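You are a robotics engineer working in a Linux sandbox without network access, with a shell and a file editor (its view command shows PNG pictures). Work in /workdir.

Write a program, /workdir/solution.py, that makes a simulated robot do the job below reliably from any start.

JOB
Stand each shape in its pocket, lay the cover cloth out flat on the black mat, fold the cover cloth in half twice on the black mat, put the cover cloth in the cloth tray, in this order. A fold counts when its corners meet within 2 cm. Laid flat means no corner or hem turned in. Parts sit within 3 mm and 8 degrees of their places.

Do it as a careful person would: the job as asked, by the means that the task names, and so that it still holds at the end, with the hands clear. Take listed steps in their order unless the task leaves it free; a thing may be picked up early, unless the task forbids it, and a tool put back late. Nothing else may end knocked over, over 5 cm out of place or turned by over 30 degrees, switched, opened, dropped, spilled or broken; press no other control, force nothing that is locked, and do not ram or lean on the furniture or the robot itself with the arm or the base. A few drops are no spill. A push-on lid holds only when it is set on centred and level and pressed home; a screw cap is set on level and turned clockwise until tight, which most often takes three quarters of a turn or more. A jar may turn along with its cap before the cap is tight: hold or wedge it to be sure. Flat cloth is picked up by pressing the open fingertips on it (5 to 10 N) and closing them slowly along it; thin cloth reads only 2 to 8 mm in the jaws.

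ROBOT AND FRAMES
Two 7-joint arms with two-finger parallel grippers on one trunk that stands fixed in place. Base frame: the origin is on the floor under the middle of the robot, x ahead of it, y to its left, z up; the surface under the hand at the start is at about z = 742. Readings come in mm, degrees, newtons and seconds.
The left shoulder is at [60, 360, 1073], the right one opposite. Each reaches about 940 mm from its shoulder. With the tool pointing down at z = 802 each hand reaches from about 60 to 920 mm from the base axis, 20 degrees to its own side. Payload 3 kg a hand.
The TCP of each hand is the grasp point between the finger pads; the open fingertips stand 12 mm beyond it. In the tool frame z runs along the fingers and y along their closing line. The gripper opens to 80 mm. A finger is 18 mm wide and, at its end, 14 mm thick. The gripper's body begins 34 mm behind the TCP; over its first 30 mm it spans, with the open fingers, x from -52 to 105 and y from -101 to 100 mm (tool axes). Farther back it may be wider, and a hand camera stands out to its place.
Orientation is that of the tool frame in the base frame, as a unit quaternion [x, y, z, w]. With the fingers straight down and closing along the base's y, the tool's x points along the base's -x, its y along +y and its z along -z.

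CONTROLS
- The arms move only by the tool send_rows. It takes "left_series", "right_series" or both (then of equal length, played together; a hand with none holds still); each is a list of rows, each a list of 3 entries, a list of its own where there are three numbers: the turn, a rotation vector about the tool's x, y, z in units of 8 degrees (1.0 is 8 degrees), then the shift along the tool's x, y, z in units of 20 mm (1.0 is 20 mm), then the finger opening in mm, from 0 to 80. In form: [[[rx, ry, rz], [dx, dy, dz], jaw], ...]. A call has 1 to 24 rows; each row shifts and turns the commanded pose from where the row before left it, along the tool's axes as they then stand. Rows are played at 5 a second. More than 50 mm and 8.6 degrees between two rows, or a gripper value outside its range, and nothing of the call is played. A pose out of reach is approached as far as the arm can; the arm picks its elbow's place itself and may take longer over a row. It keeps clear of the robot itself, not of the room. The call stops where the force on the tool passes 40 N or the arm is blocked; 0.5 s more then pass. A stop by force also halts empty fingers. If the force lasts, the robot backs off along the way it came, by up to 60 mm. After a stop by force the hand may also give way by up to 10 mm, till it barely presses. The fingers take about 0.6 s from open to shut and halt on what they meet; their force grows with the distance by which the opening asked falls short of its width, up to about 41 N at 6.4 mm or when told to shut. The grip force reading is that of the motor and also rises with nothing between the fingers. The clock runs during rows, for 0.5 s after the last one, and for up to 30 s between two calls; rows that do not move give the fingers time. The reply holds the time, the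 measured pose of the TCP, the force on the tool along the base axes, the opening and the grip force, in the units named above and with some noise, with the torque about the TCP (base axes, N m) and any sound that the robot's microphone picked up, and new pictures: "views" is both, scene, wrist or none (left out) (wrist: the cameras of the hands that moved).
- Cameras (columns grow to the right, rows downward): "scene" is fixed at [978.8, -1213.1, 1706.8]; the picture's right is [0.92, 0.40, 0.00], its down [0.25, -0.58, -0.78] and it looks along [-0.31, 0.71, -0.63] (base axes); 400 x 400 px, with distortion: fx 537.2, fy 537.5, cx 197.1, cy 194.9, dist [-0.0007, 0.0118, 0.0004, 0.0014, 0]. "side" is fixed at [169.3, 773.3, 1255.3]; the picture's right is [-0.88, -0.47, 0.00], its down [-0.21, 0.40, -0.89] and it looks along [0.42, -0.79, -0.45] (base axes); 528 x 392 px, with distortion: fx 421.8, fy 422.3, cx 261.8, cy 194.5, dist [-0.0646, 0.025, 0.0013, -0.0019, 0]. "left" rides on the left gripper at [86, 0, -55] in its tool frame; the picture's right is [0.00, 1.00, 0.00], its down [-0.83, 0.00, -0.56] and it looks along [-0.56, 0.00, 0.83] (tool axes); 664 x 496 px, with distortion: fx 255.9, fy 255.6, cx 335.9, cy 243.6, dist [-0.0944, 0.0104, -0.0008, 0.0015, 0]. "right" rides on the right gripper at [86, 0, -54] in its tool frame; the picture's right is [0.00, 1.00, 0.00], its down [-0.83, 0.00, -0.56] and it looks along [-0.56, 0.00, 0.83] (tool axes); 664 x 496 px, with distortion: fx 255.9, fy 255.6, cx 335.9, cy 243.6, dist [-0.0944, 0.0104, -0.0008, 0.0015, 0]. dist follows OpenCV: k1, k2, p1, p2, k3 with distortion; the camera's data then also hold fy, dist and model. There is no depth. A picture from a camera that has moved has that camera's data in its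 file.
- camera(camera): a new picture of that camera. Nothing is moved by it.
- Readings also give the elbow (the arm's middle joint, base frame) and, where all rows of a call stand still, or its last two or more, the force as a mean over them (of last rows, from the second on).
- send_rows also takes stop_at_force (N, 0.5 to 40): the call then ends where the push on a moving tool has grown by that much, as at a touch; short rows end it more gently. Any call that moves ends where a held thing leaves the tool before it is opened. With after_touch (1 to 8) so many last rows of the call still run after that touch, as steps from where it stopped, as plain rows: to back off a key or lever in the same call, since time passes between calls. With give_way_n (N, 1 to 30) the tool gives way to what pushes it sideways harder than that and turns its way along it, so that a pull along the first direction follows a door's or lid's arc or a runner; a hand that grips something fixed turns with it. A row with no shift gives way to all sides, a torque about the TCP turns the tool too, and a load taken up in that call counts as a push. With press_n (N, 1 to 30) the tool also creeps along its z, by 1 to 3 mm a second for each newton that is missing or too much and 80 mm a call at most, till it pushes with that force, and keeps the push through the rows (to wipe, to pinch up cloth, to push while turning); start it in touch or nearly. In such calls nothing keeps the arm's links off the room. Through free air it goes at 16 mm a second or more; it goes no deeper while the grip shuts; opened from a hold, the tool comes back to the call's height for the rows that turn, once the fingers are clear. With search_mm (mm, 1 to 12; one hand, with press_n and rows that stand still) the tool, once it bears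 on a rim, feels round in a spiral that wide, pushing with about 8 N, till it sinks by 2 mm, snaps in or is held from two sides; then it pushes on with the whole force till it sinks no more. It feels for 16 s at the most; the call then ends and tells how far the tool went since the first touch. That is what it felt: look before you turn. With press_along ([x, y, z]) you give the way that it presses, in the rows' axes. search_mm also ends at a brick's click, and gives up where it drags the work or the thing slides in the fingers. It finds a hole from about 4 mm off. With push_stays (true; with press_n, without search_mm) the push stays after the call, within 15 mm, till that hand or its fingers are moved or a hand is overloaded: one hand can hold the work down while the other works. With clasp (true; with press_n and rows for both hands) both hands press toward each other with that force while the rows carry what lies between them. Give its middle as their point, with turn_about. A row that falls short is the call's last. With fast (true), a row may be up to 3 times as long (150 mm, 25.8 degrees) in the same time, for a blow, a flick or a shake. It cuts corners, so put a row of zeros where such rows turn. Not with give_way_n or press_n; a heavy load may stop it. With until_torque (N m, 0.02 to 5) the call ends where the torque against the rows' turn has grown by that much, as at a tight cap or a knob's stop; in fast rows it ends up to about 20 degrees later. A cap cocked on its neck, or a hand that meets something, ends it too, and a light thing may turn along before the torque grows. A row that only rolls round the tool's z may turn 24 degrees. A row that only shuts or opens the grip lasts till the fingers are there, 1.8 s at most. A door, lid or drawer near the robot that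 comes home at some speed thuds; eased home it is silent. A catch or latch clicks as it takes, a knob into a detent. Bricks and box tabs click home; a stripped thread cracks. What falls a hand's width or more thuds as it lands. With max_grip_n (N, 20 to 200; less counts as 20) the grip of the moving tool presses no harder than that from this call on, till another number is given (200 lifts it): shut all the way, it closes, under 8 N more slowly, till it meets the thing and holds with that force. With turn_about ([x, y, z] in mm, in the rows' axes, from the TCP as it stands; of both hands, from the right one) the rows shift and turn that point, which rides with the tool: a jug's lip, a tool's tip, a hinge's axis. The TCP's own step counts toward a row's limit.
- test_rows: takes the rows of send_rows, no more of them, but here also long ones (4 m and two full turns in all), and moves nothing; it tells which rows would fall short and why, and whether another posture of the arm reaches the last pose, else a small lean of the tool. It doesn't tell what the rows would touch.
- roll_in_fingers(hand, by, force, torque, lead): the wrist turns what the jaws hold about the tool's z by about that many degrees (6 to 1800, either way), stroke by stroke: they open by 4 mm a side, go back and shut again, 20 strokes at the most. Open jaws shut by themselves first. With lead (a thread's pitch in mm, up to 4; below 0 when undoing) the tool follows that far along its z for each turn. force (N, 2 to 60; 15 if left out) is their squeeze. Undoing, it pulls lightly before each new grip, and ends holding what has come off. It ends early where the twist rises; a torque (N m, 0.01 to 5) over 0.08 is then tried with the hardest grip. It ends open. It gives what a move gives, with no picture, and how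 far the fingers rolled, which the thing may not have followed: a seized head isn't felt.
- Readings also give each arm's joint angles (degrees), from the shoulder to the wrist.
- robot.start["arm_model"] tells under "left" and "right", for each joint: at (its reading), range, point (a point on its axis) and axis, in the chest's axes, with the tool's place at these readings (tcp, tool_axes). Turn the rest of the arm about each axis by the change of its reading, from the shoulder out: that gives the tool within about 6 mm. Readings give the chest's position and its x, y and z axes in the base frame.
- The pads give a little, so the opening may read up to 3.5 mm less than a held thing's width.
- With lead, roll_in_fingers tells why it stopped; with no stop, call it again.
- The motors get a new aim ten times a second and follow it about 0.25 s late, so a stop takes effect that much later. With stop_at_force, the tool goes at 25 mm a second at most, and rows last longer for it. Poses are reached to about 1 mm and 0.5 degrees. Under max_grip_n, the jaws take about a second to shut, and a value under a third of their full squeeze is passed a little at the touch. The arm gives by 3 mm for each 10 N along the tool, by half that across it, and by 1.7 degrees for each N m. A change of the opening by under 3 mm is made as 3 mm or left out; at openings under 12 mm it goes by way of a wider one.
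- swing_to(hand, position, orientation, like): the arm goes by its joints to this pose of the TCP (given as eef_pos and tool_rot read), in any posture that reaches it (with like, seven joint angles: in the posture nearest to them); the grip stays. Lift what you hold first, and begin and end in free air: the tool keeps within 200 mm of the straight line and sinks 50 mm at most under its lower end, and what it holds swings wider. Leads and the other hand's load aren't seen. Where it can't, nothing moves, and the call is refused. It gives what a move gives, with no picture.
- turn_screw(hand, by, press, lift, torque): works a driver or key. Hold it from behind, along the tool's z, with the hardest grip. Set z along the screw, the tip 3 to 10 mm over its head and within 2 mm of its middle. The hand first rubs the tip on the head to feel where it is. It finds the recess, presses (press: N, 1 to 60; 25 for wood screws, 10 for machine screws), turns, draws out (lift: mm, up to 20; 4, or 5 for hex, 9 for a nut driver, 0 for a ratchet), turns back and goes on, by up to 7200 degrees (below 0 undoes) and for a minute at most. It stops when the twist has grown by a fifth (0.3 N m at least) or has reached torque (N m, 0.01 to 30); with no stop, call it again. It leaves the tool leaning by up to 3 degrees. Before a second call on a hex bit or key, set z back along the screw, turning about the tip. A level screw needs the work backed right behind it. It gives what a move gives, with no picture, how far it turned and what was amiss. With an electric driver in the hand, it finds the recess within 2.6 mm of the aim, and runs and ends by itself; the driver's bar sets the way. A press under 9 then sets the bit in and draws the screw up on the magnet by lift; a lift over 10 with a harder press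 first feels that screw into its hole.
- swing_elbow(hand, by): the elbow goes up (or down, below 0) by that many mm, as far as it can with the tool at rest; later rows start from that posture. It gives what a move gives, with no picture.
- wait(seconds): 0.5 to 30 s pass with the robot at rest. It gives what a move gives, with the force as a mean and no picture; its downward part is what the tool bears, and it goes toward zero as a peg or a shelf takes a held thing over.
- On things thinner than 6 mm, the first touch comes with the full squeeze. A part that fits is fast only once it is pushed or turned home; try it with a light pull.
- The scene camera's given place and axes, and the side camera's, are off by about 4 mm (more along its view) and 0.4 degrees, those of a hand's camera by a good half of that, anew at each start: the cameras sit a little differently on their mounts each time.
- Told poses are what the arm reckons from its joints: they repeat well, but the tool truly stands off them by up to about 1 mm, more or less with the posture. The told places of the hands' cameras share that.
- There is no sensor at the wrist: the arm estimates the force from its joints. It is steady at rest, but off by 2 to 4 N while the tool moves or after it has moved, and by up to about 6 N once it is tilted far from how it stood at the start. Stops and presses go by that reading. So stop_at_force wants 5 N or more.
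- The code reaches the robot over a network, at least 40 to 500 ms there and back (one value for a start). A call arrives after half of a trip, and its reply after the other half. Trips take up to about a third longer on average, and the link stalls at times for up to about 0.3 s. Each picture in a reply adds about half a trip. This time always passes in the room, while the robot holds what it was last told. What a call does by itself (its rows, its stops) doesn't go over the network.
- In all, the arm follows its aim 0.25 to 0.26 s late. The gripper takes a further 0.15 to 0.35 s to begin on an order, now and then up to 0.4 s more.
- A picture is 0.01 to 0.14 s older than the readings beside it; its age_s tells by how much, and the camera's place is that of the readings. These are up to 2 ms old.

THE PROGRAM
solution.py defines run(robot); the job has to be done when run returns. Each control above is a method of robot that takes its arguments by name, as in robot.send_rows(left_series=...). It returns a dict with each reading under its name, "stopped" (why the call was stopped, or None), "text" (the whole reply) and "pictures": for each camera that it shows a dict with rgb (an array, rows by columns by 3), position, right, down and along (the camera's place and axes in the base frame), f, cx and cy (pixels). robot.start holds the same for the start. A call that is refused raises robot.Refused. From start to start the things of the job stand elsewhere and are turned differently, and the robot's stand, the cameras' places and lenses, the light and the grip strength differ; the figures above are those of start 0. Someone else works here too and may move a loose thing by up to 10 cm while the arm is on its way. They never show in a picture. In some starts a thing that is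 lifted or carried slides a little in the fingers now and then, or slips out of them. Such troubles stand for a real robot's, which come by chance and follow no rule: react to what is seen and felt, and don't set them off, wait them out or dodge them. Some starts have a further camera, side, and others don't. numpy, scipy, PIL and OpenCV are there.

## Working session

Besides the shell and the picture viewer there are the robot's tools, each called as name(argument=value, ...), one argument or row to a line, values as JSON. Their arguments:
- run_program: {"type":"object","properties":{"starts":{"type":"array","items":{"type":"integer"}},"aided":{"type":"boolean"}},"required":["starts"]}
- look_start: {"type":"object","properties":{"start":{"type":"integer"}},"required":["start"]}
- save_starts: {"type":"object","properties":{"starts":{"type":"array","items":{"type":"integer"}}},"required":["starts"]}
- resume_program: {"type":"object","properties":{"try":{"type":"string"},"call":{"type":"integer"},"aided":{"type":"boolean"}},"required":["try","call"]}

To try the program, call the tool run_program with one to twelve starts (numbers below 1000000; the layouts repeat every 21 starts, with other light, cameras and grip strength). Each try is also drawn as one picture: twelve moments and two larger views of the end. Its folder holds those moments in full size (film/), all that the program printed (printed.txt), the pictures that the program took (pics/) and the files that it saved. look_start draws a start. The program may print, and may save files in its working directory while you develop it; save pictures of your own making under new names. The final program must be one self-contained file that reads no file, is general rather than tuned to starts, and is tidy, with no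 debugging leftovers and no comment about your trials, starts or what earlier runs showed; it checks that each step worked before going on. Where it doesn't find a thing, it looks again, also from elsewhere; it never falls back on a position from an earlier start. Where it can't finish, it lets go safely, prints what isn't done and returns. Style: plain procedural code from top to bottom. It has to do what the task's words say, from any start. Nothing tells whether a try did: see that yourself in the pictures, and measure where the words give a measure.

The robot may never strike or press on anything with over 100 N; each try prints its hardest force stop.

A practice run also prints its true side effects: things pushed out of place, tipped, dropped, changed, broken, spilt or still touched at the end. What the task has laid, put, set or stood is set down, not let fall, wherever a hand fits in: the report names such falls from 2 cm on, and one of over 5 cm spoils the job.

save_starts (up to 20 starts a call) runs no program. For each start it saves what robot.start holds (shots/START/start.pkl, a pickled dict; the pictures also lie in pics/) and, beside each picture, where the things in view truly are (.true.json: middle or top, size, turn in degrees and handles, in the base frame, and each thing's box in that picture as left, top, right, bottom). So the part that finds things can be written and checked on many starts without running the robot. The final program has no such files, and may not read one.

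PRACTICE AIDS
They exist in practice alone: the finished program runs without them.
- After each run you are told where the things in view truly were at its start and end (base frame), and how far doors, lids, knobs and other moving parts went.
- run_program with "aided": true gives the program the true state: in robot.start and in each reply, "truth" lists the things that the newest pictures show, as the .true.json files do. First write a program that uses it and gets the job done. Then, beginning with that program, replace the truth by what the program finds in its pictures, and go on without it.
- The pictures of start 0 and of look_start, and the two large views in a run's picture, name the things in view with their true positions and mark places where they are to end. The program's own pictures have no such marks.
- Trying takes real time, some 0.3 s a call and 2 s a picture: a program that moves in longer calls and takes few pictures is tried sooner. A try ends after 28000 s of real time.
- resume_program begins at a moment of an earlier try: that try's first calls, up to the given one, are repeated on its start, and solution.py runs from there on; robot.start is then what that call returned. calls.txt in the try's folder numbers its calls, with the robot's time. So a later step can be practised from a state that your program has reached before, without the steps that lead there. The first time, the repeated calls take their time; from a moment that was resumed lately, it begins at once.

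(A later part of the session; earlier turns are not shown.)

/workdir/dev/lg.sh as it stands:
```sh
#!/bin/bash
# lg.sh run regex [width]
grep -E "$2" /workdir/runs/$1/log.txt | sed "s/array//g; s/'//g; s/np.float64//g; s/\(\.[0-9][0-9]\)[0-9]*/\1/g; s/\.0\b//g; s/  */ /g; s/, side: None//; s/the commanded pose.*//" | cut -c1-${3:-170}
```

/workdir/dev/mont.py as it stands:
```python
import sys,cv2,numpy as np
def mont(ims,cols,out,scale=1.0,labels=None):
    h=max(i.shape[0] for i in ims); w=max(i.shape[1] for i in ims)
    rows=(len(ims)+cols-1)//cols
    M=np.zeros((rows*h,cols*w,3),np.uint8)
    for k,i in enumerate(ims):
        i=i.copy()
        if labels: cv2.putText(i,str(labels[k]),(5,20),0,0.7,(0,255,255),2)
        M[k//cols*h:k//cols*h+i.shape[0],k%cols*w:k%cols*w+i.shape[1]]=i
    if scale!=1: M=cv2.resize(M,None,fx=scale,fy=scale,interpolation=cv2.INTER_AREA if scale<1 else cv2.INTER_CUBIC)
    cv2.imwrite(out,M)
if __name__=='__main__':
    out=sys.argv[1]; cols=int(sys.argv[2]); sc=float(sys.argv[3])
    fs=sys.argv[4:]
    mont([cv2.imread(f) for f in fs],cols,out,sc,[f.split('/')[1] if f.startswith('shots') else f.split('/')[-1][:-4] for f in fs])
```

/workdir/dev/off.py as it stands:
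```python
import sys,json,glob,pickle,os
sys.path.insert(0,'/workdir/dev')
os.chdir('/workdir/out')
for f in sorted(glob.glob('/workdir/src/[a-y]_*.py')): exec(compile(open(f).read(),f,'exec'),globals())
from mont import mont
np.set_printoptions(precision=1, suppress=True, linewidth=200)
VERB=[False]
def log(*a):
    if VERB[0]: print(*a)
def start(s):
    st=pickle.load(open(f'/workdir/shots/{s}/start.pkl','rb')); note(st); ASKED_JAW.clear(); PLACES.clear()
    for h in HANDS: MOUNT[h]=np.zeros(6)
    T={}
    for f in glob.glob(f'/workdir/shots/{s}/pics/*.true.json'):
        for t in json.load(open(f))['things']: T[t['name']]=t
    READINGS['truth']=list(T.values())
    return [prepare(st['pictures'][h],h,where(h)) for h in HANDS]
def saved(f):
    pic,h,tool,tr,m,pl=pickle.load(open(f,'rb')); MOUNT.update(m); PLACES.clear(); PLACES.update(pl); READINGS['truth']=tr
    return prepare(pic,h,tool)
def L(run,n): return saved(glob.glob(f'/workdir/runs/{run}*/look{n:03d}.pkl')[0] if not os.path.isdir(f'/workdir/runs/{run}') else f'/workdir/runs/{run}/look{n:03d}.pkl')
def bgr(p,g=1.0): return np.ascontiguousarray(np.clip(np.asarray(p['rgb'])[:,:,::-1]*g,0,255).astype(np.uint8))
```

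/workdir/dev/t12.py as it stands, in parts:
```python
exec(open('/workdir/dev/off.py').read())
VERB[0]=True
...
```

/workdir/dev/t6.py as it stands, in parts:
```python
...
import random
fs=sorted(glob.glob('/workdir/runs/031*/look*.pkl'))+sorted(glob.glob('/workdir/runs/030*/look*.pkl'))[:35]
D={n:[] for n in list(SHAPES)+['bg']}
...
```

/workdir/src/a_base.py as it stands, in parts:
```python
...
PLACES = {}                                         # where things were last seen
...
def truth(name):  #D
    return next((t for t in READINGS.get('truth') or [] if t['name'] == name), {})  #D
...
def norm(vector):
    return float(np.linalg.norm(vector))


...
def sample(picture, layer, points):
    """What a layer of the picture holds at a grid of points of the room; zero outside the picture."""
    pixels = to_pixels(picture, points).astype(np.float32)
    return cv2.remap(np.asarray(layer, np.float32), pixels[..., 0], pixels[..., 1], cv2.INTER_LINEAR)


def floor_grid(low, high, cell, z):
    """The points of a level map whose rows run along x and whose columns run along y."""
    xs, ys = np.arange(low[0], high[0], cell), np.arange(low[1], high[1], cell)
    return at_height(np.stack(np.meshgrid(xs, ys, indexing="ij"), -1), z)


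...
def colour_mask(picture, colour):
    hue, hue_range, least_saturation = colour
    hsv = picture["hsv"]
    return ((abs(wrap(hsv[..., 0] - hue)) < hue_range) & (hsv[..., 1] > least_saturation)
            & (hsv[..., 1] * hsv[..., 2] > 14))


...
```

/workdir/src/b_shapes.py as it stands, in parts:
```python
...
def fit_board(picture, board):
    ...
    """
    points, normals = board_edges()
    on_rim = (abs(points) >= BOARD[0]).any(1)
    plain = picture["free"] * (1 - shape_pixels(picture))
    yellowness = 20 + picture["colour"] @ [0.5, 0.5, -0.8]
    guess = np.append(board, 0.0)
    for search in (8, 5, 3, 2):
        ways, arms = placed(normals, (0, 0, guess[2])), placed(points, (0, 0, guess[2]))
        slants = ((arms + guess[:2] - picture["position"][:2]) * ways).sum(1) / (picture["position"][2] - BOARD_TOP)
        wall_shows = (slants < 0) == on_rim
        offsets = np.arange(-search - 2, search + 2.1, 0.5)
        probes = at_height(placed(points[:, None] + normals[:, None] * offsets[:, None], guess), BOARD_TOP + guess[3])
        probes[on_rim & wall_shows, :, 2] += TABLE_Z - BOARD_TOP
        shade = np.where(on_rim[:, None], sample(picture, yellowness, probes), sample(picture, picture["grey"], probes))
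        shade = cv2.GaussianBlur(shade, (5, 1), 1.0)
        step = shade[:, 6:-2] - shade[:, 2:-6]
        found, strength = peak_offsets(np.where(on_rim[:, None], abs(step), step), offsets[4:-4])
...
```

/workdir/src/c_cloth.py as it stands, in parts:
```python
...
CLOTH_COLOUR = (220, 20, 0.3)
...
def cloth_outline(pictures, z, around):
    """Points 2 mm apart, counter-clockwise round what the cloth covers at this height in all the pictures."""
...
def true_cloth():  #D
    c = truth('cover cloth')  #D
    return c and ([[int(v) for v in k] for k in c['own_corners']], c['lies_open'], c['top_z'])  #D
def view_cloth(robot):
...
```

run_program(
  starts=[8,12,2,3],
  aided=true,
)

```text
start 8: the program ran to its end; ended at 248 s after 115 calls; force stops 0; side effects: none; picture: runs/034_start8/film.png
truly, at the start (base frame, mm): shape board middle [824.0, 298.0, 750.0], turned 67.0 degrees; square prism middle [544.0, 244.0, 762.0], turned 107.0 degrees; thick cylinder middle [461.0, 216.0, 758.0], turned -148.0 degrees; hexagonal prism middle [640.0, 214.0, 761.0], turned -103.0 degrees; triangular prism middle [573.0, 420.0, 760.0], turned -45.0 degrees; thin cylinder middle [559.0, 331.0, 765.0], turned -17.0 degrees; flat slab middle [654.0, 131.0, 758.0], turned 39.0 degrees; diamond prism middle [498.0, 327.0, 760.0], turned 123.0 degrees; oval prism middle [427.0, 444.0, 759.0], turned -33.0 degrees; cover cloth middle [614.0, -155.0, 762.0], its own corners [[509.0, -75.0, 744.0], [550.0, -220.0, 743.0], [609.0, -170.0, 782.0], [681.0, -75.0, 744.0]], 27% lying open; black mat top [630.0, -120.0, 742.0], turned -90.0 degrees; cloth tray top [665.0, -544.0, 744.0], turned -110.0 degrees; cloth tray middle [665.0, -544.0, 757.0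], turned -110.0 degrees
truly, at the end (base frame, mm): shape board middle [824.0, 298.0, 750.0], turned 67.0 degrees; square prism middle [544.0, 244.0, 762.0], turned 107.0 degrees; thick cylinder middle [461.0, 216.0, 758.0], turned -148.0 degrees; hexagonal prism middle [640.0, 214.0, 761.0], turned -103.0 degrees; triangular prism middle [573.0, 420.0, 760.0], turned -45.0 degrees; thin cylinder middle [559.0, 331.0, 765.0], turned -17.0 degrees; flat slab middle [654.0, 131.0, 758.0], turned 39.0 degrees; diamond prism middle [498.0, 327.0, 760.0], turned 123.0 degrees; oval prism middle [427.0, 444.0, 759.0], turned -33.0 degrees; cover cloth middle [647.0, -105.0, 757.0], its own corners [[855.0, -36.0, 761.0], [607.0, -37.0, 746.0], [477.0, -211.0, 743.0], [622.0, -80.0, 743.0]], 33% lying open; black mat top [630.0, -120.0, 742.0], turned -90.0 degrees; cloth tray top [665.0, -544.0, 744.0], turned -110.0 degrees; cloth tray middle [665.0, -544.0, 757.0], turned -110.0 degrees; worn brown gear middle [535.0, 770.0, 751.0], turned -90.0 degrees
Starting over with the cloth: the cloth is not in the fingers
Starting over with the cloth: the cloth is not in the fingers
Starting over with the cloth: the cloth is not in the fingers
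Starting over with the cloth: a hand did not get to its place

start 12: the program ran to its end; ended at 248 s after 130 calls; force stops 0; side effects: none; picture: runs/034_start12/film.png
truly, at the start (base frame, mm): shape board middle [723.0, 368.0, 750.0], turned -94.0 degrees; square prism middle [664.0, 194.0, 762.0], turned -112.0 degrees; thick cylinder middle [456.0, 492.0, 758.0], turned 112.0 degrees; hexagonal prism middle [541.0, 353.0, 761.0], turned -157.0 degrees; triangular prism middle [478.0, 427.0, 760.0], turned -163.0 degrees; thin cylinder middle [482.0, 224.0, 765.0], turned 75.0 degrees; flat slab middle [540.0, 251.0, 758.0], turned 104.0 degrees; diamond prism middle [560.0, 483.0, 760.0], turned 147.0 degrees; oval prism middle [482.0, 332.0, 759.0], turned -173.0 degrees; cover cloth middle [667.0, -122.0, 763.0], its own corners [[551.0, -58.0, 749.0], [630.0, -185.0, 744.0], [656.0, -141.0, 796.0], [719.0, -9.0, 743.0]], 26% lying open; black mat top [630.0, -70.0, 742.0], turned -90.0 degrees; cloth tray top [557.0, -464.0, 744.0], turned -91.0 degrees; cloth tray middle [557.0, -464.0, 757.0], turned -91.0 degrees
truly, at the end (base frame, mm): shape board middle [723.0, 368.0, 750.0], turned -94.0 degrees; square prism middle [664.0, 194.0, 762.0], turned -112.0 degrees; thick cylinder middle [456.0, 492.0, 758.0], turned 112.0 degrees; hexagonal prism middle [541.0, 353.0, 761.0], turned -157.0 degrees; triangular prism middle [478.0, 427.0, 760.0], turned -163.0 degrees; thin cylinder middle [482.0, 224.0, 765.0], turned 75.0 degrees; flat slab middle [540.0, 251.0, 758.0], turned 104.0 degrees; diamond prism middle [560.0, 483.0, 760.0], turned 147.0 degrees; oval prism middle [482.0, 332.0, 759.0], turned -173.0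 degrees; cover cloth middle [614.0, -73.0, 744.0], its own corners [[795.0, -263.0, 743.0], [447.0, -243.0, 743.0], [473.0, 115.0, 743.0], [794.0, 107.0, 743.0]], 92% lying open; black mat top [630.0, -70.0, 742.0], turned -90.0 degrees; cloth tray top [557.0, -464.0, 744.0], turned -91.0 degrees; cloth tray middle [557.0, -464.0, 757.0], turned -91.0 degrees

start 2: the program ran to its end; ended at 239 s after 119 calls; force stops 0; side effects: none; picture: runs/034_start2/film.png
truly, at the start (base frame, mm): shape board middle [736.0, 241.0, 750.0], turned 104.0 degrees; square prism middle [538.0, 293.0, 762.0], turned 84.0 degrees; thick cylinder middle [577.0, 105.0, 758.0], turned 131.0 degrees; hexagonal prism middle [581.0, 240.0, 761.0], turned -102.0 degrees; triangular prism middle [580.0, 401.0, 760.0], turned 83.0 degrees; thin cylinder middle [590.0, 313.0, 765.0], turned -20.0 degrees; flat slab middle [589.0, 178.0, 758.0], turned -120.0 degrees; diamond prism middle [480.0, 333.0, 760.0], turned 120.0 degrees; oval prism middle [517.0, 395.0, 759.0], turned 76.0 degrees; cover cloth middle [670.0, -238.0, 763.0], its own corners [[564.0, -150.0, 746.0], [592.0, -306.0, 743.0], [686.0, -263.0, 796.0], [719.0, -133.0, 745.0]], 29% lying open; black mat top [680.0, -170.0, 742.0], turned -90.0 degrees; cloth tray top [675.0, -579.0, 744.0], turned -98.0 degrees; cloth tray middle [675.0, -579.0, 757.0], turned -98.0 degrees
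truly, at the end (base frame, mm): shape board middle [736.0, 241.0, 750.0], turned 104.0 degrees; square prism middle [538.0, 293.0, 762.0], turned 84.0 degrees; thick cylinder middle [577.0, 105.0, 758.0], turned 131.0 degrees; hexagonal prism middle [581.0, 240.0, 761.0], turned -102.0 degrees; triangular prism middle [580.0, 401.0, 760.0], turned 83.0 degrees; thin cylinder middle [590.0, 313.0, 765.0], turned -20.0 degrees; flat slab middle [589.0, 178.0, 758.0], turned -120.0 degrees; diamond prism middle [480.0, 333.0, 760.0], turned 120.0 degrees; oval prism middle [517.0, 395.0, 759.0], turned 76.0 degrees; cover cloth middle [722.0, -158.0, 744.0], its own corners [[572.0, 50.0, 743.0], [837.0, -27.0, 770.0], [832.0, -353.0, 744.0], [548.0, -295.0, 762.0]], 84% lying open; black mat top [680.0, -170.0, 742.0], turned -90.0 degrees; cloth tray top [675.0, -579.0, 744.0], turned -98.0 degrees; cloth tray middle [675.0, -579.0, 757.0], turned -98.0 degrees; worn brown gear middle [585.0, 720.0, 751.0], turned -90.0 degrees
Starting over with the cloth: the cloth is not in the fingers
Starting over with the cloth: the cloth is not in the fingers
Starting over with the cloth: the cloth is not in the fingers

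start 3: the program ran to its end; ended at 254 s after 128 calls; force stops 0; side effects: none; picture: runs/034_start3/film.png
truly, at the start (base frame, mm): shape board middle [800.0, 294.0, 750.0], turned -6.0 degrees; square prism middle [454.0, 169.0, 762.0], turned 92.0 degrees; thick cylinder middle [556.0, 293.0, 758.0], turned -72.0 degrees; hexagonal prism middle [573.0, 365.0, 761.0], turned -162.0 degrees; triangular prism middle [355.0, 214.0, 760.0], turned 18.0 degrees; thin cylinder middle [444.0, 274.0, 765.0], turned 112.0 degrees; flat slab middle [420.0, 372.0, 758.0], turned -19.0 degrees; diamond prism middle [483.0, 380.0, 760.0], turned -74.0 degrees; oval prism middle [499.0, 452.0, 759.0], turned 85.0 degrees; cover cloth middle [560.0, -111.0, 763.0], its own corners [[511.0, 2.0, 743.0], [482.0, -145.0, 758.0], [596.0, -145.0, 792.0], [633.0, -44.0, 743.0]], 23% lying open; black mat top [580.0, -70.0, 742.0], turned -90.0 degrees; cloth tray top [510.0, -473.0, 744.0], turned -79.0 degrees; cloth tray middle [510.0, -473.0, 757.0], turned -79.0 degrees
truly, at the end (base frame, mm): shape board middle [800.0, 294.0, 750.0], turned -6.0 degrees; square prism middle [450.0, 173.0, 762.0], turned 90.0 degrees; thick cylinder middle [556.0, 293.0, 758.0], turned -72.0 degrees; hexagonal prism middle [573.0, 365.0, 761.0], turned -162.0 degrees; triangular prism middle [355.0, 214.0, 760.0], turned 18.0 degrees; thin cylinder middle [444.0, 274.0, 765.0], turned 112.0 degrees; flat slab middle [420.0, 372.0, 758.0], turned -19.0 degrees; diamond prism middle [483.0, 380.0, 760.0], turned -74.0 degrees; oval prism middle [499.0, 452.0, 759.0], turned 85.0 degrees; cover cloth middle [564.0, -72.0, 744.0], its own corners [[741.0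, -259.0, 757.0], [748.0, 110.0, 743.0], [415.0, 114.0, 743.0], [408.0, -247.0, 743.0]], 91% lying open; black mat top [580.0, -70.0, 742.0], turned -90.0 degrees; cloth tray top [510.0, -473.0, 744.0], turned -79.0 degrees; cloth tray middle [510.0, -473.0, 757.0], turned -79.0 degrees
```

```bash
cd /workdir; for r in runs/034*; do echo == $r; dev/lg.sh $(basename $r) 'TRAY|VIEW|FLAT|CHOSE|PINCHED|STRETCHED|SWING|TROUBLE|END|stopped' 190 | head -50; done
```

```text
== runs/034_start12
 30.8 41 #18 TRAY [ 570.1 -464.3] [248.8 230.2] -91.20 [557, -464, 744] -91
 33.1 44 #20 TRAY [ 557.9 -465.2] [248.9 249.2] -91.41 [557, -464, 744] -91
 39.8 55 #26 VIEW ([[551, -58, 749], [630, -185, 744], [656, -141, 796], [719, -9, 743]], 0.26, 814)
 39.8 55 #26 FLAT? [[ 854.3 -122.9] [ 724.1 -19.1] [ 525.7 -118.3] [ 680.4 -224.7]] [166.6 221.8 187.8 201.5] 36.17
 39.8 55 #26 CHOSE -20.36 [([722.3, -38.3]), ([ 587.7, -100.9])]
 52.6 94 #31 stopped: stopped in row 4 (right hand): the held thing left the tool; 
 52.6 94 #31 mv l [723, -39, 760, -155, -5, -10, 14] err [-0.6 -1.3 -1.2 0.2 0.7 -0.2] F [0.9, -0.3, 0.7] w 14.4 0.1 q [8, 74, 38, 59, -31, 56, -116] stopped in row 4 (right hand): the held 
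 52.6 94 #31 mv r [588, -99, 758, 25, 12, 5, 14] err [ 0.8 0.1 0.4 0.2 -0.1 0.4] F [0.1, 0.5, 2] w 12.2 3.3 q [19, 37, 4, 124, -20, 6, 17] stopped in row 4 (right hand): the held thing left 
 58.3 118 #32 PINCHED [2.3, 7.2] ([[563, -72, 744], [631, -181, 744], [666, -125, 770], [723, -25, 743]], 0.25, 799)
 65.6 158 #35 stopped: stopped in row 3 (right hand): the force on the tool changed by as much as was asked; 
 65.6 158 #35 mv l [600, 194, 1130, -90, 0, 0, 0] err [ 0.6 -154.3 -0.2 -0.2 0.2 -0.1] F [1, -0.9, -0.5] w 1.9 28.7 q [-2, 15, 37, 94, -10, 74, -53] stopped in row 3 (right hand): the force 
 65.6 158 #35 mv r [600, -335, 1130, 90, 0, 0, 0] err [ 0.3 154.4 -0.2 0.1 0. -0. ] F [0.9, 1.1, 0.5] w 6.1 5.4 q [-4, 2, 23, 108, -1, 71, -71] stopped in row 3 (right hand): the force on th
 65.6 158 #35 STRETCHED 213.20
 69.8 170 #38 SWING [436.2 -70.5] [790.2 -70.5] [790.2 -70.5] 213.20
 84.6 217 #48 VIEW ([[793, -217, 766], [588, -216, 743], [512, 45, 743], [780, 43, 757]], 0.57, 785)
 84.6 217 #48 FLAT? [[ 813.5 109.2] [ 498.5 46.5] [ 628.4 -239. ] [ 826.8 -217.7]] [321.2 313.7 199.5 327.2] 48.01
 84.6 217 #48 CHOSE 4.27 [([541.9, 39.2]), ([ 615.3, -208.4])]
 102.3 276 #54 PINCHED [1.9, 4.6] ([[796, -221, 782], [605, -210, 742], [528, 49, 742], [766, 48, 756]], 0.56, 786)
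 109.1 329 #57 stopped: stopped in row 3 (right hand): the force on the tool changed by as much as was asked; 
 109.1 329 #57 mv l [600, 194, 1130, -90, 0, 0, 0] err [ 0. -96.4 0.8 0.4 -0.1 -0.1] F [-0.1, -3.6, -0.6] w 1.9 28.9 q [5, 8, 22, 101, -3, 72, -62] stopped in row 3 (right hand): the force o
 109.1 329 #57 mv r [600, -335, 1130, 90, 0, 0, 0] err [ 0.6 96.3 0.7 0.3 -0.2 0.5] F [0, 4, 0.5] w 2.3 29.5 q [-4, -1, 16, 111, 1, 70, -78] stopped in row 3 (right hand): the force on the t
 109.1 329 #57 STRETCHED 329.20
 113.3 352 #60 SWING [436.2 -70.5] [790.2 -70.5] [790.2 -70.5] 329.20
 127.9 417 #70 VIEW ([[484, -272, 743], [793, -249, 756], [784, 104, 746], [477, 87, 743]], 0.9, 757)
 127.9 417 #70 FLAT? [[ 809.5 107. ] [ 465.5 91.9] [ 486.1 -271.9] [ 821.8 -267.7]] [344.4 364.4 335.7 375. ] 15.72
 127.9 417 #70 CHOSE 5.89 [([504.7, 70.9]), ([ 513.5, -257.8])]
 145.4 494 #76 PINCHED [2.3, 2.3] ([[502, -271, 742], [780, -249, 755], [772, 105, 747], [492, 91, 742]], 0.86, 758)
 151.3 517 #79 stopped: stopped in row 2 (right hand): the force on the tool changed by as much as was asked; 
 151.3 517 #79 mv l [600, 194, 1130, -90, 0, 0, 0] err [ -0.8 -89.8 0.1 0.3 0. 0. ] F [0.4, -1.8, 0.6] w 2.3 7.2 q [19, 7, 6, 101, -1, 72, -64] stopped in row 2 (right hand): the force on th
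 151.3 517 #79 mv r [600, -335, 1130, 90, 0, 0, 0] err [ 0.7 90.1 -1. 0. 0. -0.2] F [-1.1, 2.2, 0.9] w 2.3 5.7 q [-1, -1, 13, 111, 0, 70, -78] stopped in row 2 (right hand): the force on the
 151.3 517 #79 STRETCHED 342.00
 156 531 #82 SWING [844.2 -70.5] [470.2 -70.5] [470.2 -70.5] 342.00
 168.4 567 #92 VIEW ([[458, -247, 743], [786, -246, 751], [793, 122, 743], [452, 114, 743]], 0.91, 769)
 168.4 568 #92 FLAT? [[ 791.3 124.8] [ 451.3 119.2] [ 448.6 -249. ] [ 791. -252.1]] [340. 368.2 342.4 376.9] 9.10
 168.4 568 #92 CHOSE 16.26 [([481.2, 104.8]), ([ 480.9, -231.5])]
 186.8 608 #98 PINCHED [4.9, 3.8] ([[477, -253, 742], [777, -246, 751], [782, 124, 743], [469, 113, 742]], 0.85, 760)
 193.3 629 #101 stopped: stopped in row 1 (right hand): the force on the tool changed by as much as was asked; 
 193.3 629 #101 mv l [600, 194, 1130, -90, 0, 0, 0] err [ -0.8 -89.4 1. 0.2 0.3 -0.2] F [-0.6, -3.2, -0.6] w 1.9 29 q [18, 6, 8, 102, -1, 72, -64] stopped in row 1 (right hand): the force on
 193.3 629 #101 mv r [600, -335, 1130, 90, 0, 0, 0] err [ 0. 88.2 -0.3 -0.3 -0.2 0.2] F [0.9, 3.6, 0.5] w 1.9 29.4 q [-6, -1, 17, 111, 1, 70, -78] stopped in row 1 (right hand): the force on
 193.3 629 #101 STRETCHED 344.30
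 197.5 639 #104 SWING [436.2 -70.5] [790.2 -70.5] [790.2 -70.5] 344.30
 212.3 679 #114 VIEW ([[760, -262, 750], [512, -253, 749], [507, 116, 743], [748, 103, 753]], 0.8, 758)
 212.3 679 #114 FLAT? [[ 808.8 114.8] [ 506.6 119. ] [ 509.9 -258.4] [ 818.4 -258.6]] [302.3 377.4 308.5 373.5] 6.69
 212.3 679 #114 CHOSE 2.85 [([536.4, 104.1]), ([ 540.3, -240.9])]
 230 718 #120 PINCHED [2.3, 2.3] ([[750, -260, 750], [528, -254, 742], [525, 116, 742], [740, 106, 753]], 0.76, 760)
 235.4 737 #123 stopped: stopped in row 1 (right hand): the force on the tool changed by as much as was asked; 
 235.4 737 #123 mv l [600, 194, 1130, -90, 0, 0, 0] err [ -1.1 -88.7 0.8 -0.2 0.3 -0.3] F [-0.7, -3.4, 0] w 2.3 6.5 q [20, 6, 5, 102, 0, 72, -64] stopped in row 1 (right hand): the force on 
 235.4 737 #123 mv r [600, -335, 1130, 90, 0, 0, 0] err [ 1.2 88. -0.5 0.2 -0.2 -0.1] F [-1.1, 4.8, 1.2] w 2.3 29.2 q [-2, -1, 14, 111, 0, 70, -78] stopped in row 1 (right hand): the force o
 235.4 737 #123 STRETCHED 345.20
 240.1 748 #126 SWING [844.2 -70.5] [470.2 -70.5] [470.2 -70.5] 345.20
== runs/034_start2
 29.6 40 #18 TRAY [ 676.5 -579. ] [250.4 251.3] -98.40 [675, -579, 744] -98
 35.6 49 #24 VIEW ([[564, -150, 746], [592, -306, 743], [686, -263, 796], [719, -133, 745]], 0.29, 807)
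 35.6 50 #24 FLAT? [[ 814. -165.8] [ 559. -163.9] [ 590. -311.1] [ 805.8 -326.8]] [255. 150.5 216.3 161.2] 30.00
 35.6 50 #24 CHOSE -15.81 [([ 580.9, -174.9]), ([ 723.6, -162. ])]
 54.3 92 #30 PINCHED [6.6, 2.2] ([[567, -165, 743], [577, -303, 744], [690, -262, 797], [722, -150, 742]], 0.29, 801)
 65.2 148 #34 stopped: stopped in row 4 (right hand): the force on the tool changed by as much as was asked; 
 65.2 148 #34 mv l [600, 94, 1130, -90, 0, 0, 0] err [ -1.4 -139.7 -0.1 -0.5 0.2 -0.1] F [-2.4, -3.9, -2.6] w 2.2 34.5 q [81, 35, -62, 79, 31, 84, -70] stopped in row 4 (right hand): the for
 65.2 148 #34 mv r [600, -435, 1130, 90, 0, 0, 0] err [ 0.1 137.8 0.8 -0.2 -0.1 0.4] F [-1, 4.4, -0.7] w 2.2 10.6 q [-75, 48, 104, 110, -46, 87, -51] stopped in row 4 (right hand): the force
 65.2 148 #34 STRETCHED 244.40
 69.3 163 #37 SWING [ 486.2 -170.1] [ 815.2 -170.1] [ 840.2 -170.1] 244.40
 87.3 217 #47 VIEW ([[850, -39, 752], [631, -9, 762], [544, -330, 743], [860, -296, 743]], 0.67, 784)
 87.3 217 #47 FLAT? [[ 848.9 -2.9] [ 607.3 -20.5] [ 539. -339.5] [ 841.5 -359.8]] [242.3 326.2 303.2 356.9] 22.63
 87.3 218 #47 CHOSE -6.04 [([633.5, -29.9]), ([ 573.7, -322.4])]
 104.2 263 #53 PINCHED [5.1, 2] ([[844, -35, 750], [626, -10, 758], [559, -333, 742], [860, -297, 743]], 0.67, 784)
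 109.6 305 #56 stopped: stopped in row 2 (left hand): the force on the tool changed by as much as was asked; 
 109.6 305 #56 mv l [600, 94, 1130, -90, 0, 0, 0] err [ -0.8 -106.4 -0.2 -0.4 0.2 -0.1] F [-3.3, -3.3, -1.6] w 2 34.6 q [83, 30, -63, 85, 27, 80, -72] stopped in row 2 (left hand): the force
 109.6 305 #56 mv r [600, -435, 1130, 90, 0, 0, 0] err [ 0.6 105. 0.6 -0.1 0.2 0.4] F [0, 4.4, -0.8] w 2 35.3 q [-79, 47, 105, 110, -45, 86, -54] stopped in row 2 (left hand): the force on t
 109.6 305 #56 STRETCHED 310.50
 113.9 329 #59 SWING [ 486.2 -170.1] [ 835.2 -170.1] [ 840.2 -170.1] 310.50
 128 399 #69 VIEW ([[576, 76, 741], [838, -1, 768], [825, -342, 745], [541, -272, 762]], 0.84, 768)
 128 399 #69 FLAT? [[ 876.4 30.1] [ 570.5 66.3] [ 517.3 -288.9] [ 848.1 -339.2]] [308. 359.3 334.6 370.5] 24.00
 128 399 #69 CHOSE -49.39 [([ 563.5, -268.6]), ([ 845.1, -314.8])]
 140.7 443 #75 PINCHED [0, 2.2] ([[572, 60, 743], [836, -21, 770], [837, -314, 743], [543, -293, 762]], 0.83, 770)
 140.7 443 #75 TROUBLE the cloth is not in the fingers
 164.5 517 #87 VIEW ([[572, 60, 743], [837, -20, 770], [831, -336, 744], [551, -283, 762]], 0.83, 770)
 164.5 517 #87 FLAT? [[ 872.3 18. ] [ 563.4 52.8] [ 528.2 -304. ] [ 857.6 -345.6]] [310.9 358.5 332. 363.9] 25.59
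 164.5 517 #87 CHOSE -55.99 [([ 573.2, -279.9]), ([ 846.9, -311.4])]
 182.5 552 #93 PINCHED [0, 4.8] ([[567, 53, 743], [834, -20, 770], [836, -321, 743], [550, -302, 762]], 0.83, 770)
 182.5 552 #93 TROUBLE the cloth is not in the fingers
 204.8 601 #106 VIEW ([[567, 53, 743], [834, -20, 770], [831, -345, 745], [549, -287, 762]], 0.84, 770)
 204.8 602 #106 FLAT? [[ 872.9 18.4] [ 561.3 48.8] [ 528.2 -306.6] [ 857.9 -355.8]] [313.1 356.9 333.4 374.4] 23.96
 204.8 602 #106 CHOSE -52.60 [([ 573.4, -285.1]), ([ 845.6, -320.8])]
 222.3 637 #112 PINCHED [0, 4.6] ([[572, 50, 743], [836, -27, 769], [837, -330, 743], [548, -305, 762]], 0.84, 769)
 222.3 637 #112 TROUBLE the cloth is not in the fingers
 239 671 #119 TROUBLE Traceback (most recent call last): | File "solution.py", line 1395, in run | lay_flat(robot) | ~~~~~~~~^^^^^^^ | File "solution.py", line 1384, in lay_flat | raise Trou
 239 671 #119 END
== runs/034_start3
 32.5 43 #18 TRAY [ 511. -471.8] [250.6 248.2] -78.80 [510, -473, 744] -79
 40.6 56 #24 VIEW ([[511, 2, 743], [482, -145, 758], [596, -145, 792], [633, -44, 743]], 0.23, 804)
 40.6 56 #24 FLAT? [[ 694.5 -109.2] [ 516.3 -10. ] [ 455.9 -92.5] [ 593.1 -259.9]] [203.9 102.2 216.4 181.6] 45.23
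 40.6 56 #24 CHOSE -34.60 [([510.5, -20.5]), ([ 663.4, -140.1])]
 60.4 109 #30 PINCHED [3.6, 3.4] ([[507, -15, 742], [481, -144, 759], [618, -151, 778], [658, -44, 743]], 0.24, 803)
 68.4 152 #33 stopped: stopped in row 3 (right hand): the force on the tool changed by as much as was asked; 
 68.4 152 #33 mv l [579, 195, 1130, -90, 0, 0, 0] err [ -0.3 -124. -0.7 -0.2 0.2 -0. ] F [-0.7, -2.7, -0.8] w 2.3 44 q [-1, 7, 32, 102, -4, 72, -58] stopped in row 3 (right hand): the force 
 68.4 152 #33 mv r [579, -334, 1130, 90, 0, 0, 0] err [ -0.3 123.8 0.7 0. 0.2 0.3] F [0.2, 3.4, 0.1] w 3.4 5.2 q [-7, -4, 22, 114, 2, 69, -75] stopped in row 3 (right hand): the force on the
 68.4 152 #33 STRETCHED 274.1
 72.8 166 #36 SWING [385.4 -69.7] [739.4 -69.7] [739.4 -69.7] 274.1
 92 225 #46 VIEW ([[751, 82, 743], [585, 44, 748], [565, -267, 743], [727, -162, 743]], 0.53, 783)
 92 226 #46 FLAT? [[ 810. 94.1] [ 512.1 24.6] [ 556.7 -270.2] [ 752.4 -217.7]] [305.9 298.2 202.6 317. ] 40.90
 92 226 #46 CHOSE -16.05 [([545.7, 15.1]), ([ 587.3, -247.7])]
 103.5 251 #51 stopped: stopped in row 4 (left hand): the held thing left the tool; 
 103.5 251 #51 mv l [547, 14, 756, -81, 0, 0, 14] err [ 0.3 -0.6 0.4 0.1 0.1 -0.2] F [-0.5, -0.9, 0.5] w 12.2 0.4 q [18, 40, 16, 114, -23, 28, -30] stopped in row 4 (left hand): the held thi
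 103.5 251 #51 mv r [588, -247, 756, 99, 0, 0, 14] err [ 0. 0. 0.4 0.2 -0. 0.2] F [0.1, 1.3, -0.3] w 12.2 0.3 q [1, 33, 9, 126, -14, 21, -77] stopped in row 4 (left hand): the held thing lef
 104.7 255 #52 PINCHED [1.8, 1.8] ([[750, 83, 745], [582, 44, 743], [591, -262, 742], [727, -162, 744]], 0.49, 783)
 111 308 #55 stopped: stopped in row 1 (left hand): the force on the tool changed by as much as was asked; 
 111 308 #55 mv l [579, 195, 1130, -90, 0, 0, 0] err [ 0.2 -130.3 0. 0. 0. -0.2] F [-0.2, -4.1, -1.3] w 1.8 43.4 q [5, 8, 26, 101, -3, 72, -58] stopped in row 1 (left hand): the force on the
 111 308 #55 mv r [579, -334, 1130, 90, 0, 0, 0] err [ -0.5 130.3 -0.2 0.2 -0. 0.2] F [0.2, 4, -0.8] w 1.8 44.2 q [-2, -3, 18, 114, 1, 70, -74] stopped in row 1 (left hand): the force on the
 111 308 #55 STRETCHED 261.30
 115.3 334 #58 SWING [385.4 -69.7] [739.4 -69.7] [739.4 -69.7] 261.30
 129.7 401 #68 VIEW ([[433, 154, 741], [711, 66, 743], [745, -207, 762], [424, -194, 743]], 0.8, 767)
 129.7 401 #68 FLAT? [[ 765.9 76.2] [ 435.6 182.8] [ 419.6 -196.9] [ 761.7 -210. ]] [347.1 380. 342.3 286.2] 32.49
 129.7 401 #68 CHOSE 30.87 [([461.3, 138. ]), ([ 451.8, -181.9])]
 146.9 487 #74 PINCHED [1.8, 1.8] ([[449, 154, 742], [706, 65, 743], [729, -210, 760], [440, -194, 742]], 0.77, 766)
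 153 515 #77 stopped: stopped in row 2 (right hand): the force on the tool changed by as much as was asked; 
 153 515 #77 mv l [579, 195, 1130, -90, 0, 0, 0] err [ -1.3 -92. 0.7 0.1 0.2 -0.3] F [-0.9, -3.9, -1] w 1.8 44.2 q [5, 3, 22, 106, -1, 71, -63] stopped in row 2 (right hand): the force on th
 153 515 #77 mv r [579, -334, 1130, 90, 0, 0, 0] err [ 0.1 92.1 0.4 -0. -0.1 0.1] F [-0.3, 5.3, 0.3] w 1.8 44.3 q [1, -5, 12, 115, 1, 70, -78] stopped in row 2 (right hand): the force on the
 153 515 #77 STRETCHED 337.80
 157.6 527 #80 SWING [793.4 -69.7] [419.4 -69.7] [419.4 -69.7] 337.80
 172.4 561 #90 VIEW ([[412, 111, 743], [747, 114, 743], [743, -255, 749], [389, -239, 743]], 0.9, 769)
 172.4 562 #90 FLAT? [[ 745.4 114.8] [ 409.1 124.3] [ 401.5 -250.2] [ 744.1 -255.6]] [336.5 374.6 342.7 370.4] 12.47
 172.4 562 #90 CHOSE 17.89 [([732.1, 85.4]), ([422. , 94.6])]
 191.2 603 #96 PINCHED [1.8, 7.8] ([[409, 105, 742], [748, 97, 742], [741, -243, 748], [381, -218, 743]], 0.86, 763)
 199.9 635 #99 stopped: stopped in row 1 (right hand): the force on the tool changed by as much as was asked; 
 199.9 635 #99 mv l [579, 195, 1130, -90, 0, 0, 0] err [ -1.1 -105.6 1.5 -0. 0.3 0.2] F [-0.9, -1.7, -1.1] w 2.1 44.3 q [2, 5, 27, 104, -3, 71, -61] stopped in row 1 (right hand): the force 
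 199.9 635 #99 mv r [579, -334, 1130, 90, 0, 0, 0] err [ 0.3 105.5 1.2 0.2 0. -0. ] F [-0.1, 3.6, -0.6] w 1.8 44.3 q [8, -4, 6, 114, 0, 70, -76] stopped in row 1 (right hand): the force on t
 199.9 635 #99 STRETCHED 310.80
 204.4 647 #102 SWING [385.4 -69.7] [739.4 -69.7] [739.4 -69.7] 310.80
 219.5 688 #112 VIEW ([[739, -248, 750], [731, 95, 744], [420, 90, 743], [437, -278, 743]], 0.9, 761)
 219.5 688 #112 FLAT? [[ 758.7 101.4] [ 416.8 94.6] [ 432. -277.9] [ 772.9 -264.3]] [342. 372.8 341.2 365.9] 9.28
 219.5 688 #112 CHOSE 8.48 [([447. , 79.5]), ([ 461.5, -261.5])]
 233.1 720 #118 PINCHED [1.8, 1.8] ([[724, -253, 752], [715, 95, 745], [436, 90, 742], [450, -278, 742]], 0.86, 761)
 240.7 750 #121 stopped: stopped in row 1 (right hand): the force on the tool changed by as much as was asked; 
 240.7 750 #121 mv l [579, 195, 1130, -90, 0, 0, 0] err [ -1.1 -90.5 -0.6 0.1 0. -0.2] F [-0.1, -4.2, 0.5] w 1.8 44.5 q [5, 3, 22, 106, -1, 71, -63] stopped in row 1 (right hand): the force 
 240.7 750 #121 mv r [579, -334, 1130, 90, 0, 0, 0] err [-1.1 91.1 -0.3 -0.2 0.3 0.2] F [0.1, 3.4, -1.4] w 1.8 44.4 q [8, -5, 4, 116, 0, 69, -78] stopped in row 1 (right hand): the force on 
 240.7 750 #121 STRETCHED 340.3
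 245.2 763 #124 SWING [793.4 -69.7] [419.4 -69.7] [419.4 -69.7] 340.3
 253.6 787 #128 TROUBLE Traceback (most recent call last): | File "solution.py", line 1395, in run | lay_flat(robot) | ~~~~~~~~^^^^^^^ | File "solution.py", line 1384, in lay_flat | raise Tr
== runs/034_start8
 34.2 40 #18 TRAY [ 665.8 -544. ] [249.9 249.8] -110.55 [665, -544, 744] -110
 41.6 51 #24 VIEW ([[509, -75, 744], [550, -220, 743], [609, -170, 782], [681, -75, 744]], 0.27, 810)
 41.6 52 #24 FLAT? [[ 767.7 -112.4] [ 513.6 -68.5] [ 511.7 -215.2] [ 751.5 -250.7]] [257.9 146.7 242.4 139.2] 30.81
 41.6 52 #24 CHOSE -20.58 [([523.9, -93.2]), ([ 677.5, -102.6])]
 60.3 101 #30 PINCHED [4.9, 2.4] ([[518, -92, 756], [549, -220, 743], [611, -168, 784], [679, -93, 742]], 0.27, 793)
 68.5 145 #33 stopped: stopped in row 3 (right hand): the force on the tool changed by as much as was asked; 
 68.5 145 #33 mv l [600, 143, 1130, -90, 0, 0, 0] err [ -0.5 -151.5 0.4 -0.1 0.1 -0.2] F [-0.5, -1.2, -0.5] w 4.2 3.2 q [3, 21, 38, 87, -12, 77, -48] stopped in row 3 (right hand): the force
 68.5 145 #33 mv r [600, -386, 1130, 90, 0, 0, 0] err [ 0.6 152.4 0.4 -0.2 -0.1 -0.1] F [0, -0.5, -0.1] w 2.4 33.4 q [-17, -1, 30, 110, 0, 70, -77] stopped in row 3 (right hand): the force o
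 68.5 145 #33 STRETCHED 218.00
 73.8 162 #36 SWING [ 435.9 -121.2] [ 789.9 -121.2] [ 789.9 -121.2] 218.00
 89.7 205 #46 VIEW ([[827, -11, 780], [601, 47, 756], [516, -302, 743], [818, -239, 743]], 0.66, 786)
 89.7 206 #46 FLAT? [[ 838.7 2.3] [ 556. 22.8] [ 509.1 -303.1] [ 801. -322.8]] [283.5 329.3 292.6 327.2] 28.93
 89.7 206 #46 CHOSE -8.88 [([612.2, 24.1]), ([ 540.8, -293.1])]
 107.5 248 #52 PINCHED [0, 2.1] ([[834, -13, 781], [612, 46, 743], [538, -307, 742], [818, -240, 743]], 0.63, 783)
 107.5 248 #52 TROUBLE the cloth is not in the fingers
 134.3 352 #64 VIEW ([[834, -13, 781], [578, 49, 748], [515, -309, 743], [818, -240, 743]], 0.68, 783)
 134.3 352 #64 FLAT? [[ 842. 1. ] [ 550.3 29.6] [ 508.4 -307.7] [ 797.1 -324.7]] [293.1 339.9 289.2 328.8] 28.64
 134.3 353 #64 CHOSE 20.75 [([592.9, 29.1]), ([ 539.6, -298.8])]
 151.9 413 #70 PINCHED [0.7, 2.4] ([[837, -19, 782], [591, 47, 742], [538, -312, 742], [818, -241, 743]], 0.66, 782)
 151.9 413 #70 TROUBLE the cloth is not in the fingers
 173.4 492 #82 VIEW ([[837, -19, 782], [565, 50, 748], [515, -312, 743], [818, -241, 743]], 0.7, 782)
 173.4 492 #82 FLAT? [[ 843.7 -1.4] [ 543.4 34.5] [ 506.5 -309.8] [ 796.2 -325.5]] [302.4 346.3 290.1 327.6] 25.48
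 173.4 492 #82 CHOSE 22.23 [([579.8, 30.1]), ([ 539. , -301.3])]
 186 517 #88 PINCHED [0, 2.1] ([[837, -27, 784], [576, 48, 742], [539, -314, 742], [816, -247, 743]], 0.68, 784)
 186 517 #88 TROUBLE the cloth is not in the fingers
 208.1 568 #100 VIEW ([[837, -26, 784], [544, 52, 747], [516, -313, 743], [816, -247, 743]], 0.73, 784)
 208.1 569 #100 FLAT? [[ 845.2 -1.7] [ 527.9 41.1] [ 504.9 -307.3] [ 793.2 -328.1]] [320.2 349.2 289.1 330.5] 28.96
 208.1 569 #100 CHOSE 13.55 [([560.2, 33.2]), ([ 538.6, -300.6])]
 225.5 603 #106 PINCHED [3.8, 2.1] ([[834, -26, 784], [558, 51, 742], [527, -313, 742], [816, -247, 743]], 0.71, 784)
 227 608 #107 stopped: stopped in row 4 (left hand): the held thing left the tool; 
 227 608 #107 mv l [561, 33, 880, -94, 0, 0, 0] err [ -1.4 0.2 -36.4 -0.1 0. 0.3] F [-0.7, 0.6, -1] w 0 25.5 q [-2, 34, 36, 115, -31, 41, -40] stopped in row 4 (left hand): the held thing le
 227 608 #107 mv r [540, -300, 880, 86, 0, 0, 0] err [ -1.7 -0.1 -36.5 -0.1 -0. -0.2] F [0.7, -0.5, -0.4] w 2.1 32.8 q [-8, 14, 14, 141, -8, 26, -73] stopped in row 4 (left hand): the held t
 227 608 #107 TROUBLE a hand did not get to its place
 247.5 662 #115 TROUBLE Traceback (most recent call last): | File "solution.py", line 1395, in run | lay_flat(robot) | ~~~~~~~~^^^^^^^ | File "solution.py", line 1384, in lay_flat | raise Tr
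 247.5 662 #115 END
```

```bash
cd /workdir && sed -i 's/^grep -E "$2" \(\S*\) |/grep -E "$2" \1 | if [ -z "$MV" ]; then grep -v -E " (mv|jaw) [lr] "; else cat; fi |/' dev/lg.sh && cat > dev/v1.py <<'EOF'
# v1.py RUNPREFIX [cell]: top views at each VIEW line
exec(open('/workdir/dev/off.py').read())
import re
cell=float(sys.argv[2]) if len(sys.argv)>2 else 1.6
def top(pics,m,cell=1.6,half=270,z=746):
    g=floor_grid(m-half,m+half,cell,z); num=0; den=0
    for p in pics:
        w=(sample(p,p['free'],g)>0.99)*(1/np.linalg.norm(g-p['position'],axis=2)*300)**40
        c=sample(p,p['colour'],g); cm=colour_mask(p,CLOTH_COLOUR)
        num=num+w[...,None]*c*(170/np.median(p['colour'][...,2][cm]) if cm.any() else 1); den=den+w
    return np.clip(num/(den[...,None]+1e-30),0,255).astype(np.uint8)[:,:,::-1].copy()
if __name__=='__main__' and len(sys.argv)>1:
  rows=[]
  for r in sorted(sum([glob.glob('/workdir/runs/'+a+'*') for a in sys.argv[1].split(',')],[])):
    lines=open(r+'/log.txt').read().split('\n'); ims=[]
    looks=sorted(int(f.split('look')[1][:-4]) for f in glob.glob(r+'/look*.pkl'))
    for i,l in enumerate(lines):
        if ' VIEW ' not in l: continue
        n=int(l.split('#')[1].split()[0])
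        pics=[saved(r+'/look%03d.pkl'%k) for k in looks if n-5<k<=n]
        m=PLACES['mat']; im=top(pics,m,cell)
        px=lambda q:tuple(int(v) for v in ((np.array(q[:2])-(m-270))/cell)[::-1])
        try:
            for q in cloth_outline(pics,745,m)[::3]: cv2.circle(im,px(q),0,(0,255,255))
        except Trouble: pass
        for k in truth('cover cloth').get('own_corners',[]): cv2.circle(im,px(k),4,(0,0,255) if k[2]<752 else (0,255,0),1)
        for l2 in lines[i+1:i+4]:
            if 'CHOSE' in l2:
                for a in re.findall(r'\[\s*(-?[\d.]+)\s*,?\s+(-?[\d.]+)\s*\]',l2): cv2.drawMarker(im,px(np.array(a,float)),(255,255,255),0,8)
        im=im[::-1,::-1].copy(); cv2.putText(im,r.split('/')[-1]+' #%d'%n,(5,14),0,0.45,(0,0,255),1); ims.append(im)
    rows.append(ims)
  W=min(max(map(len,rows)),int(sys.argv[3]) if len(sys.argv)>3 else 6); allim=[]
  for ims in rows: allim+=ims+[ims[0]*0]*(-len(ims)%W) if ims else []
  mont(allim,W,'m1.png')
EOF
python3 dev/v1.py 034
```

```text
(no output)
```

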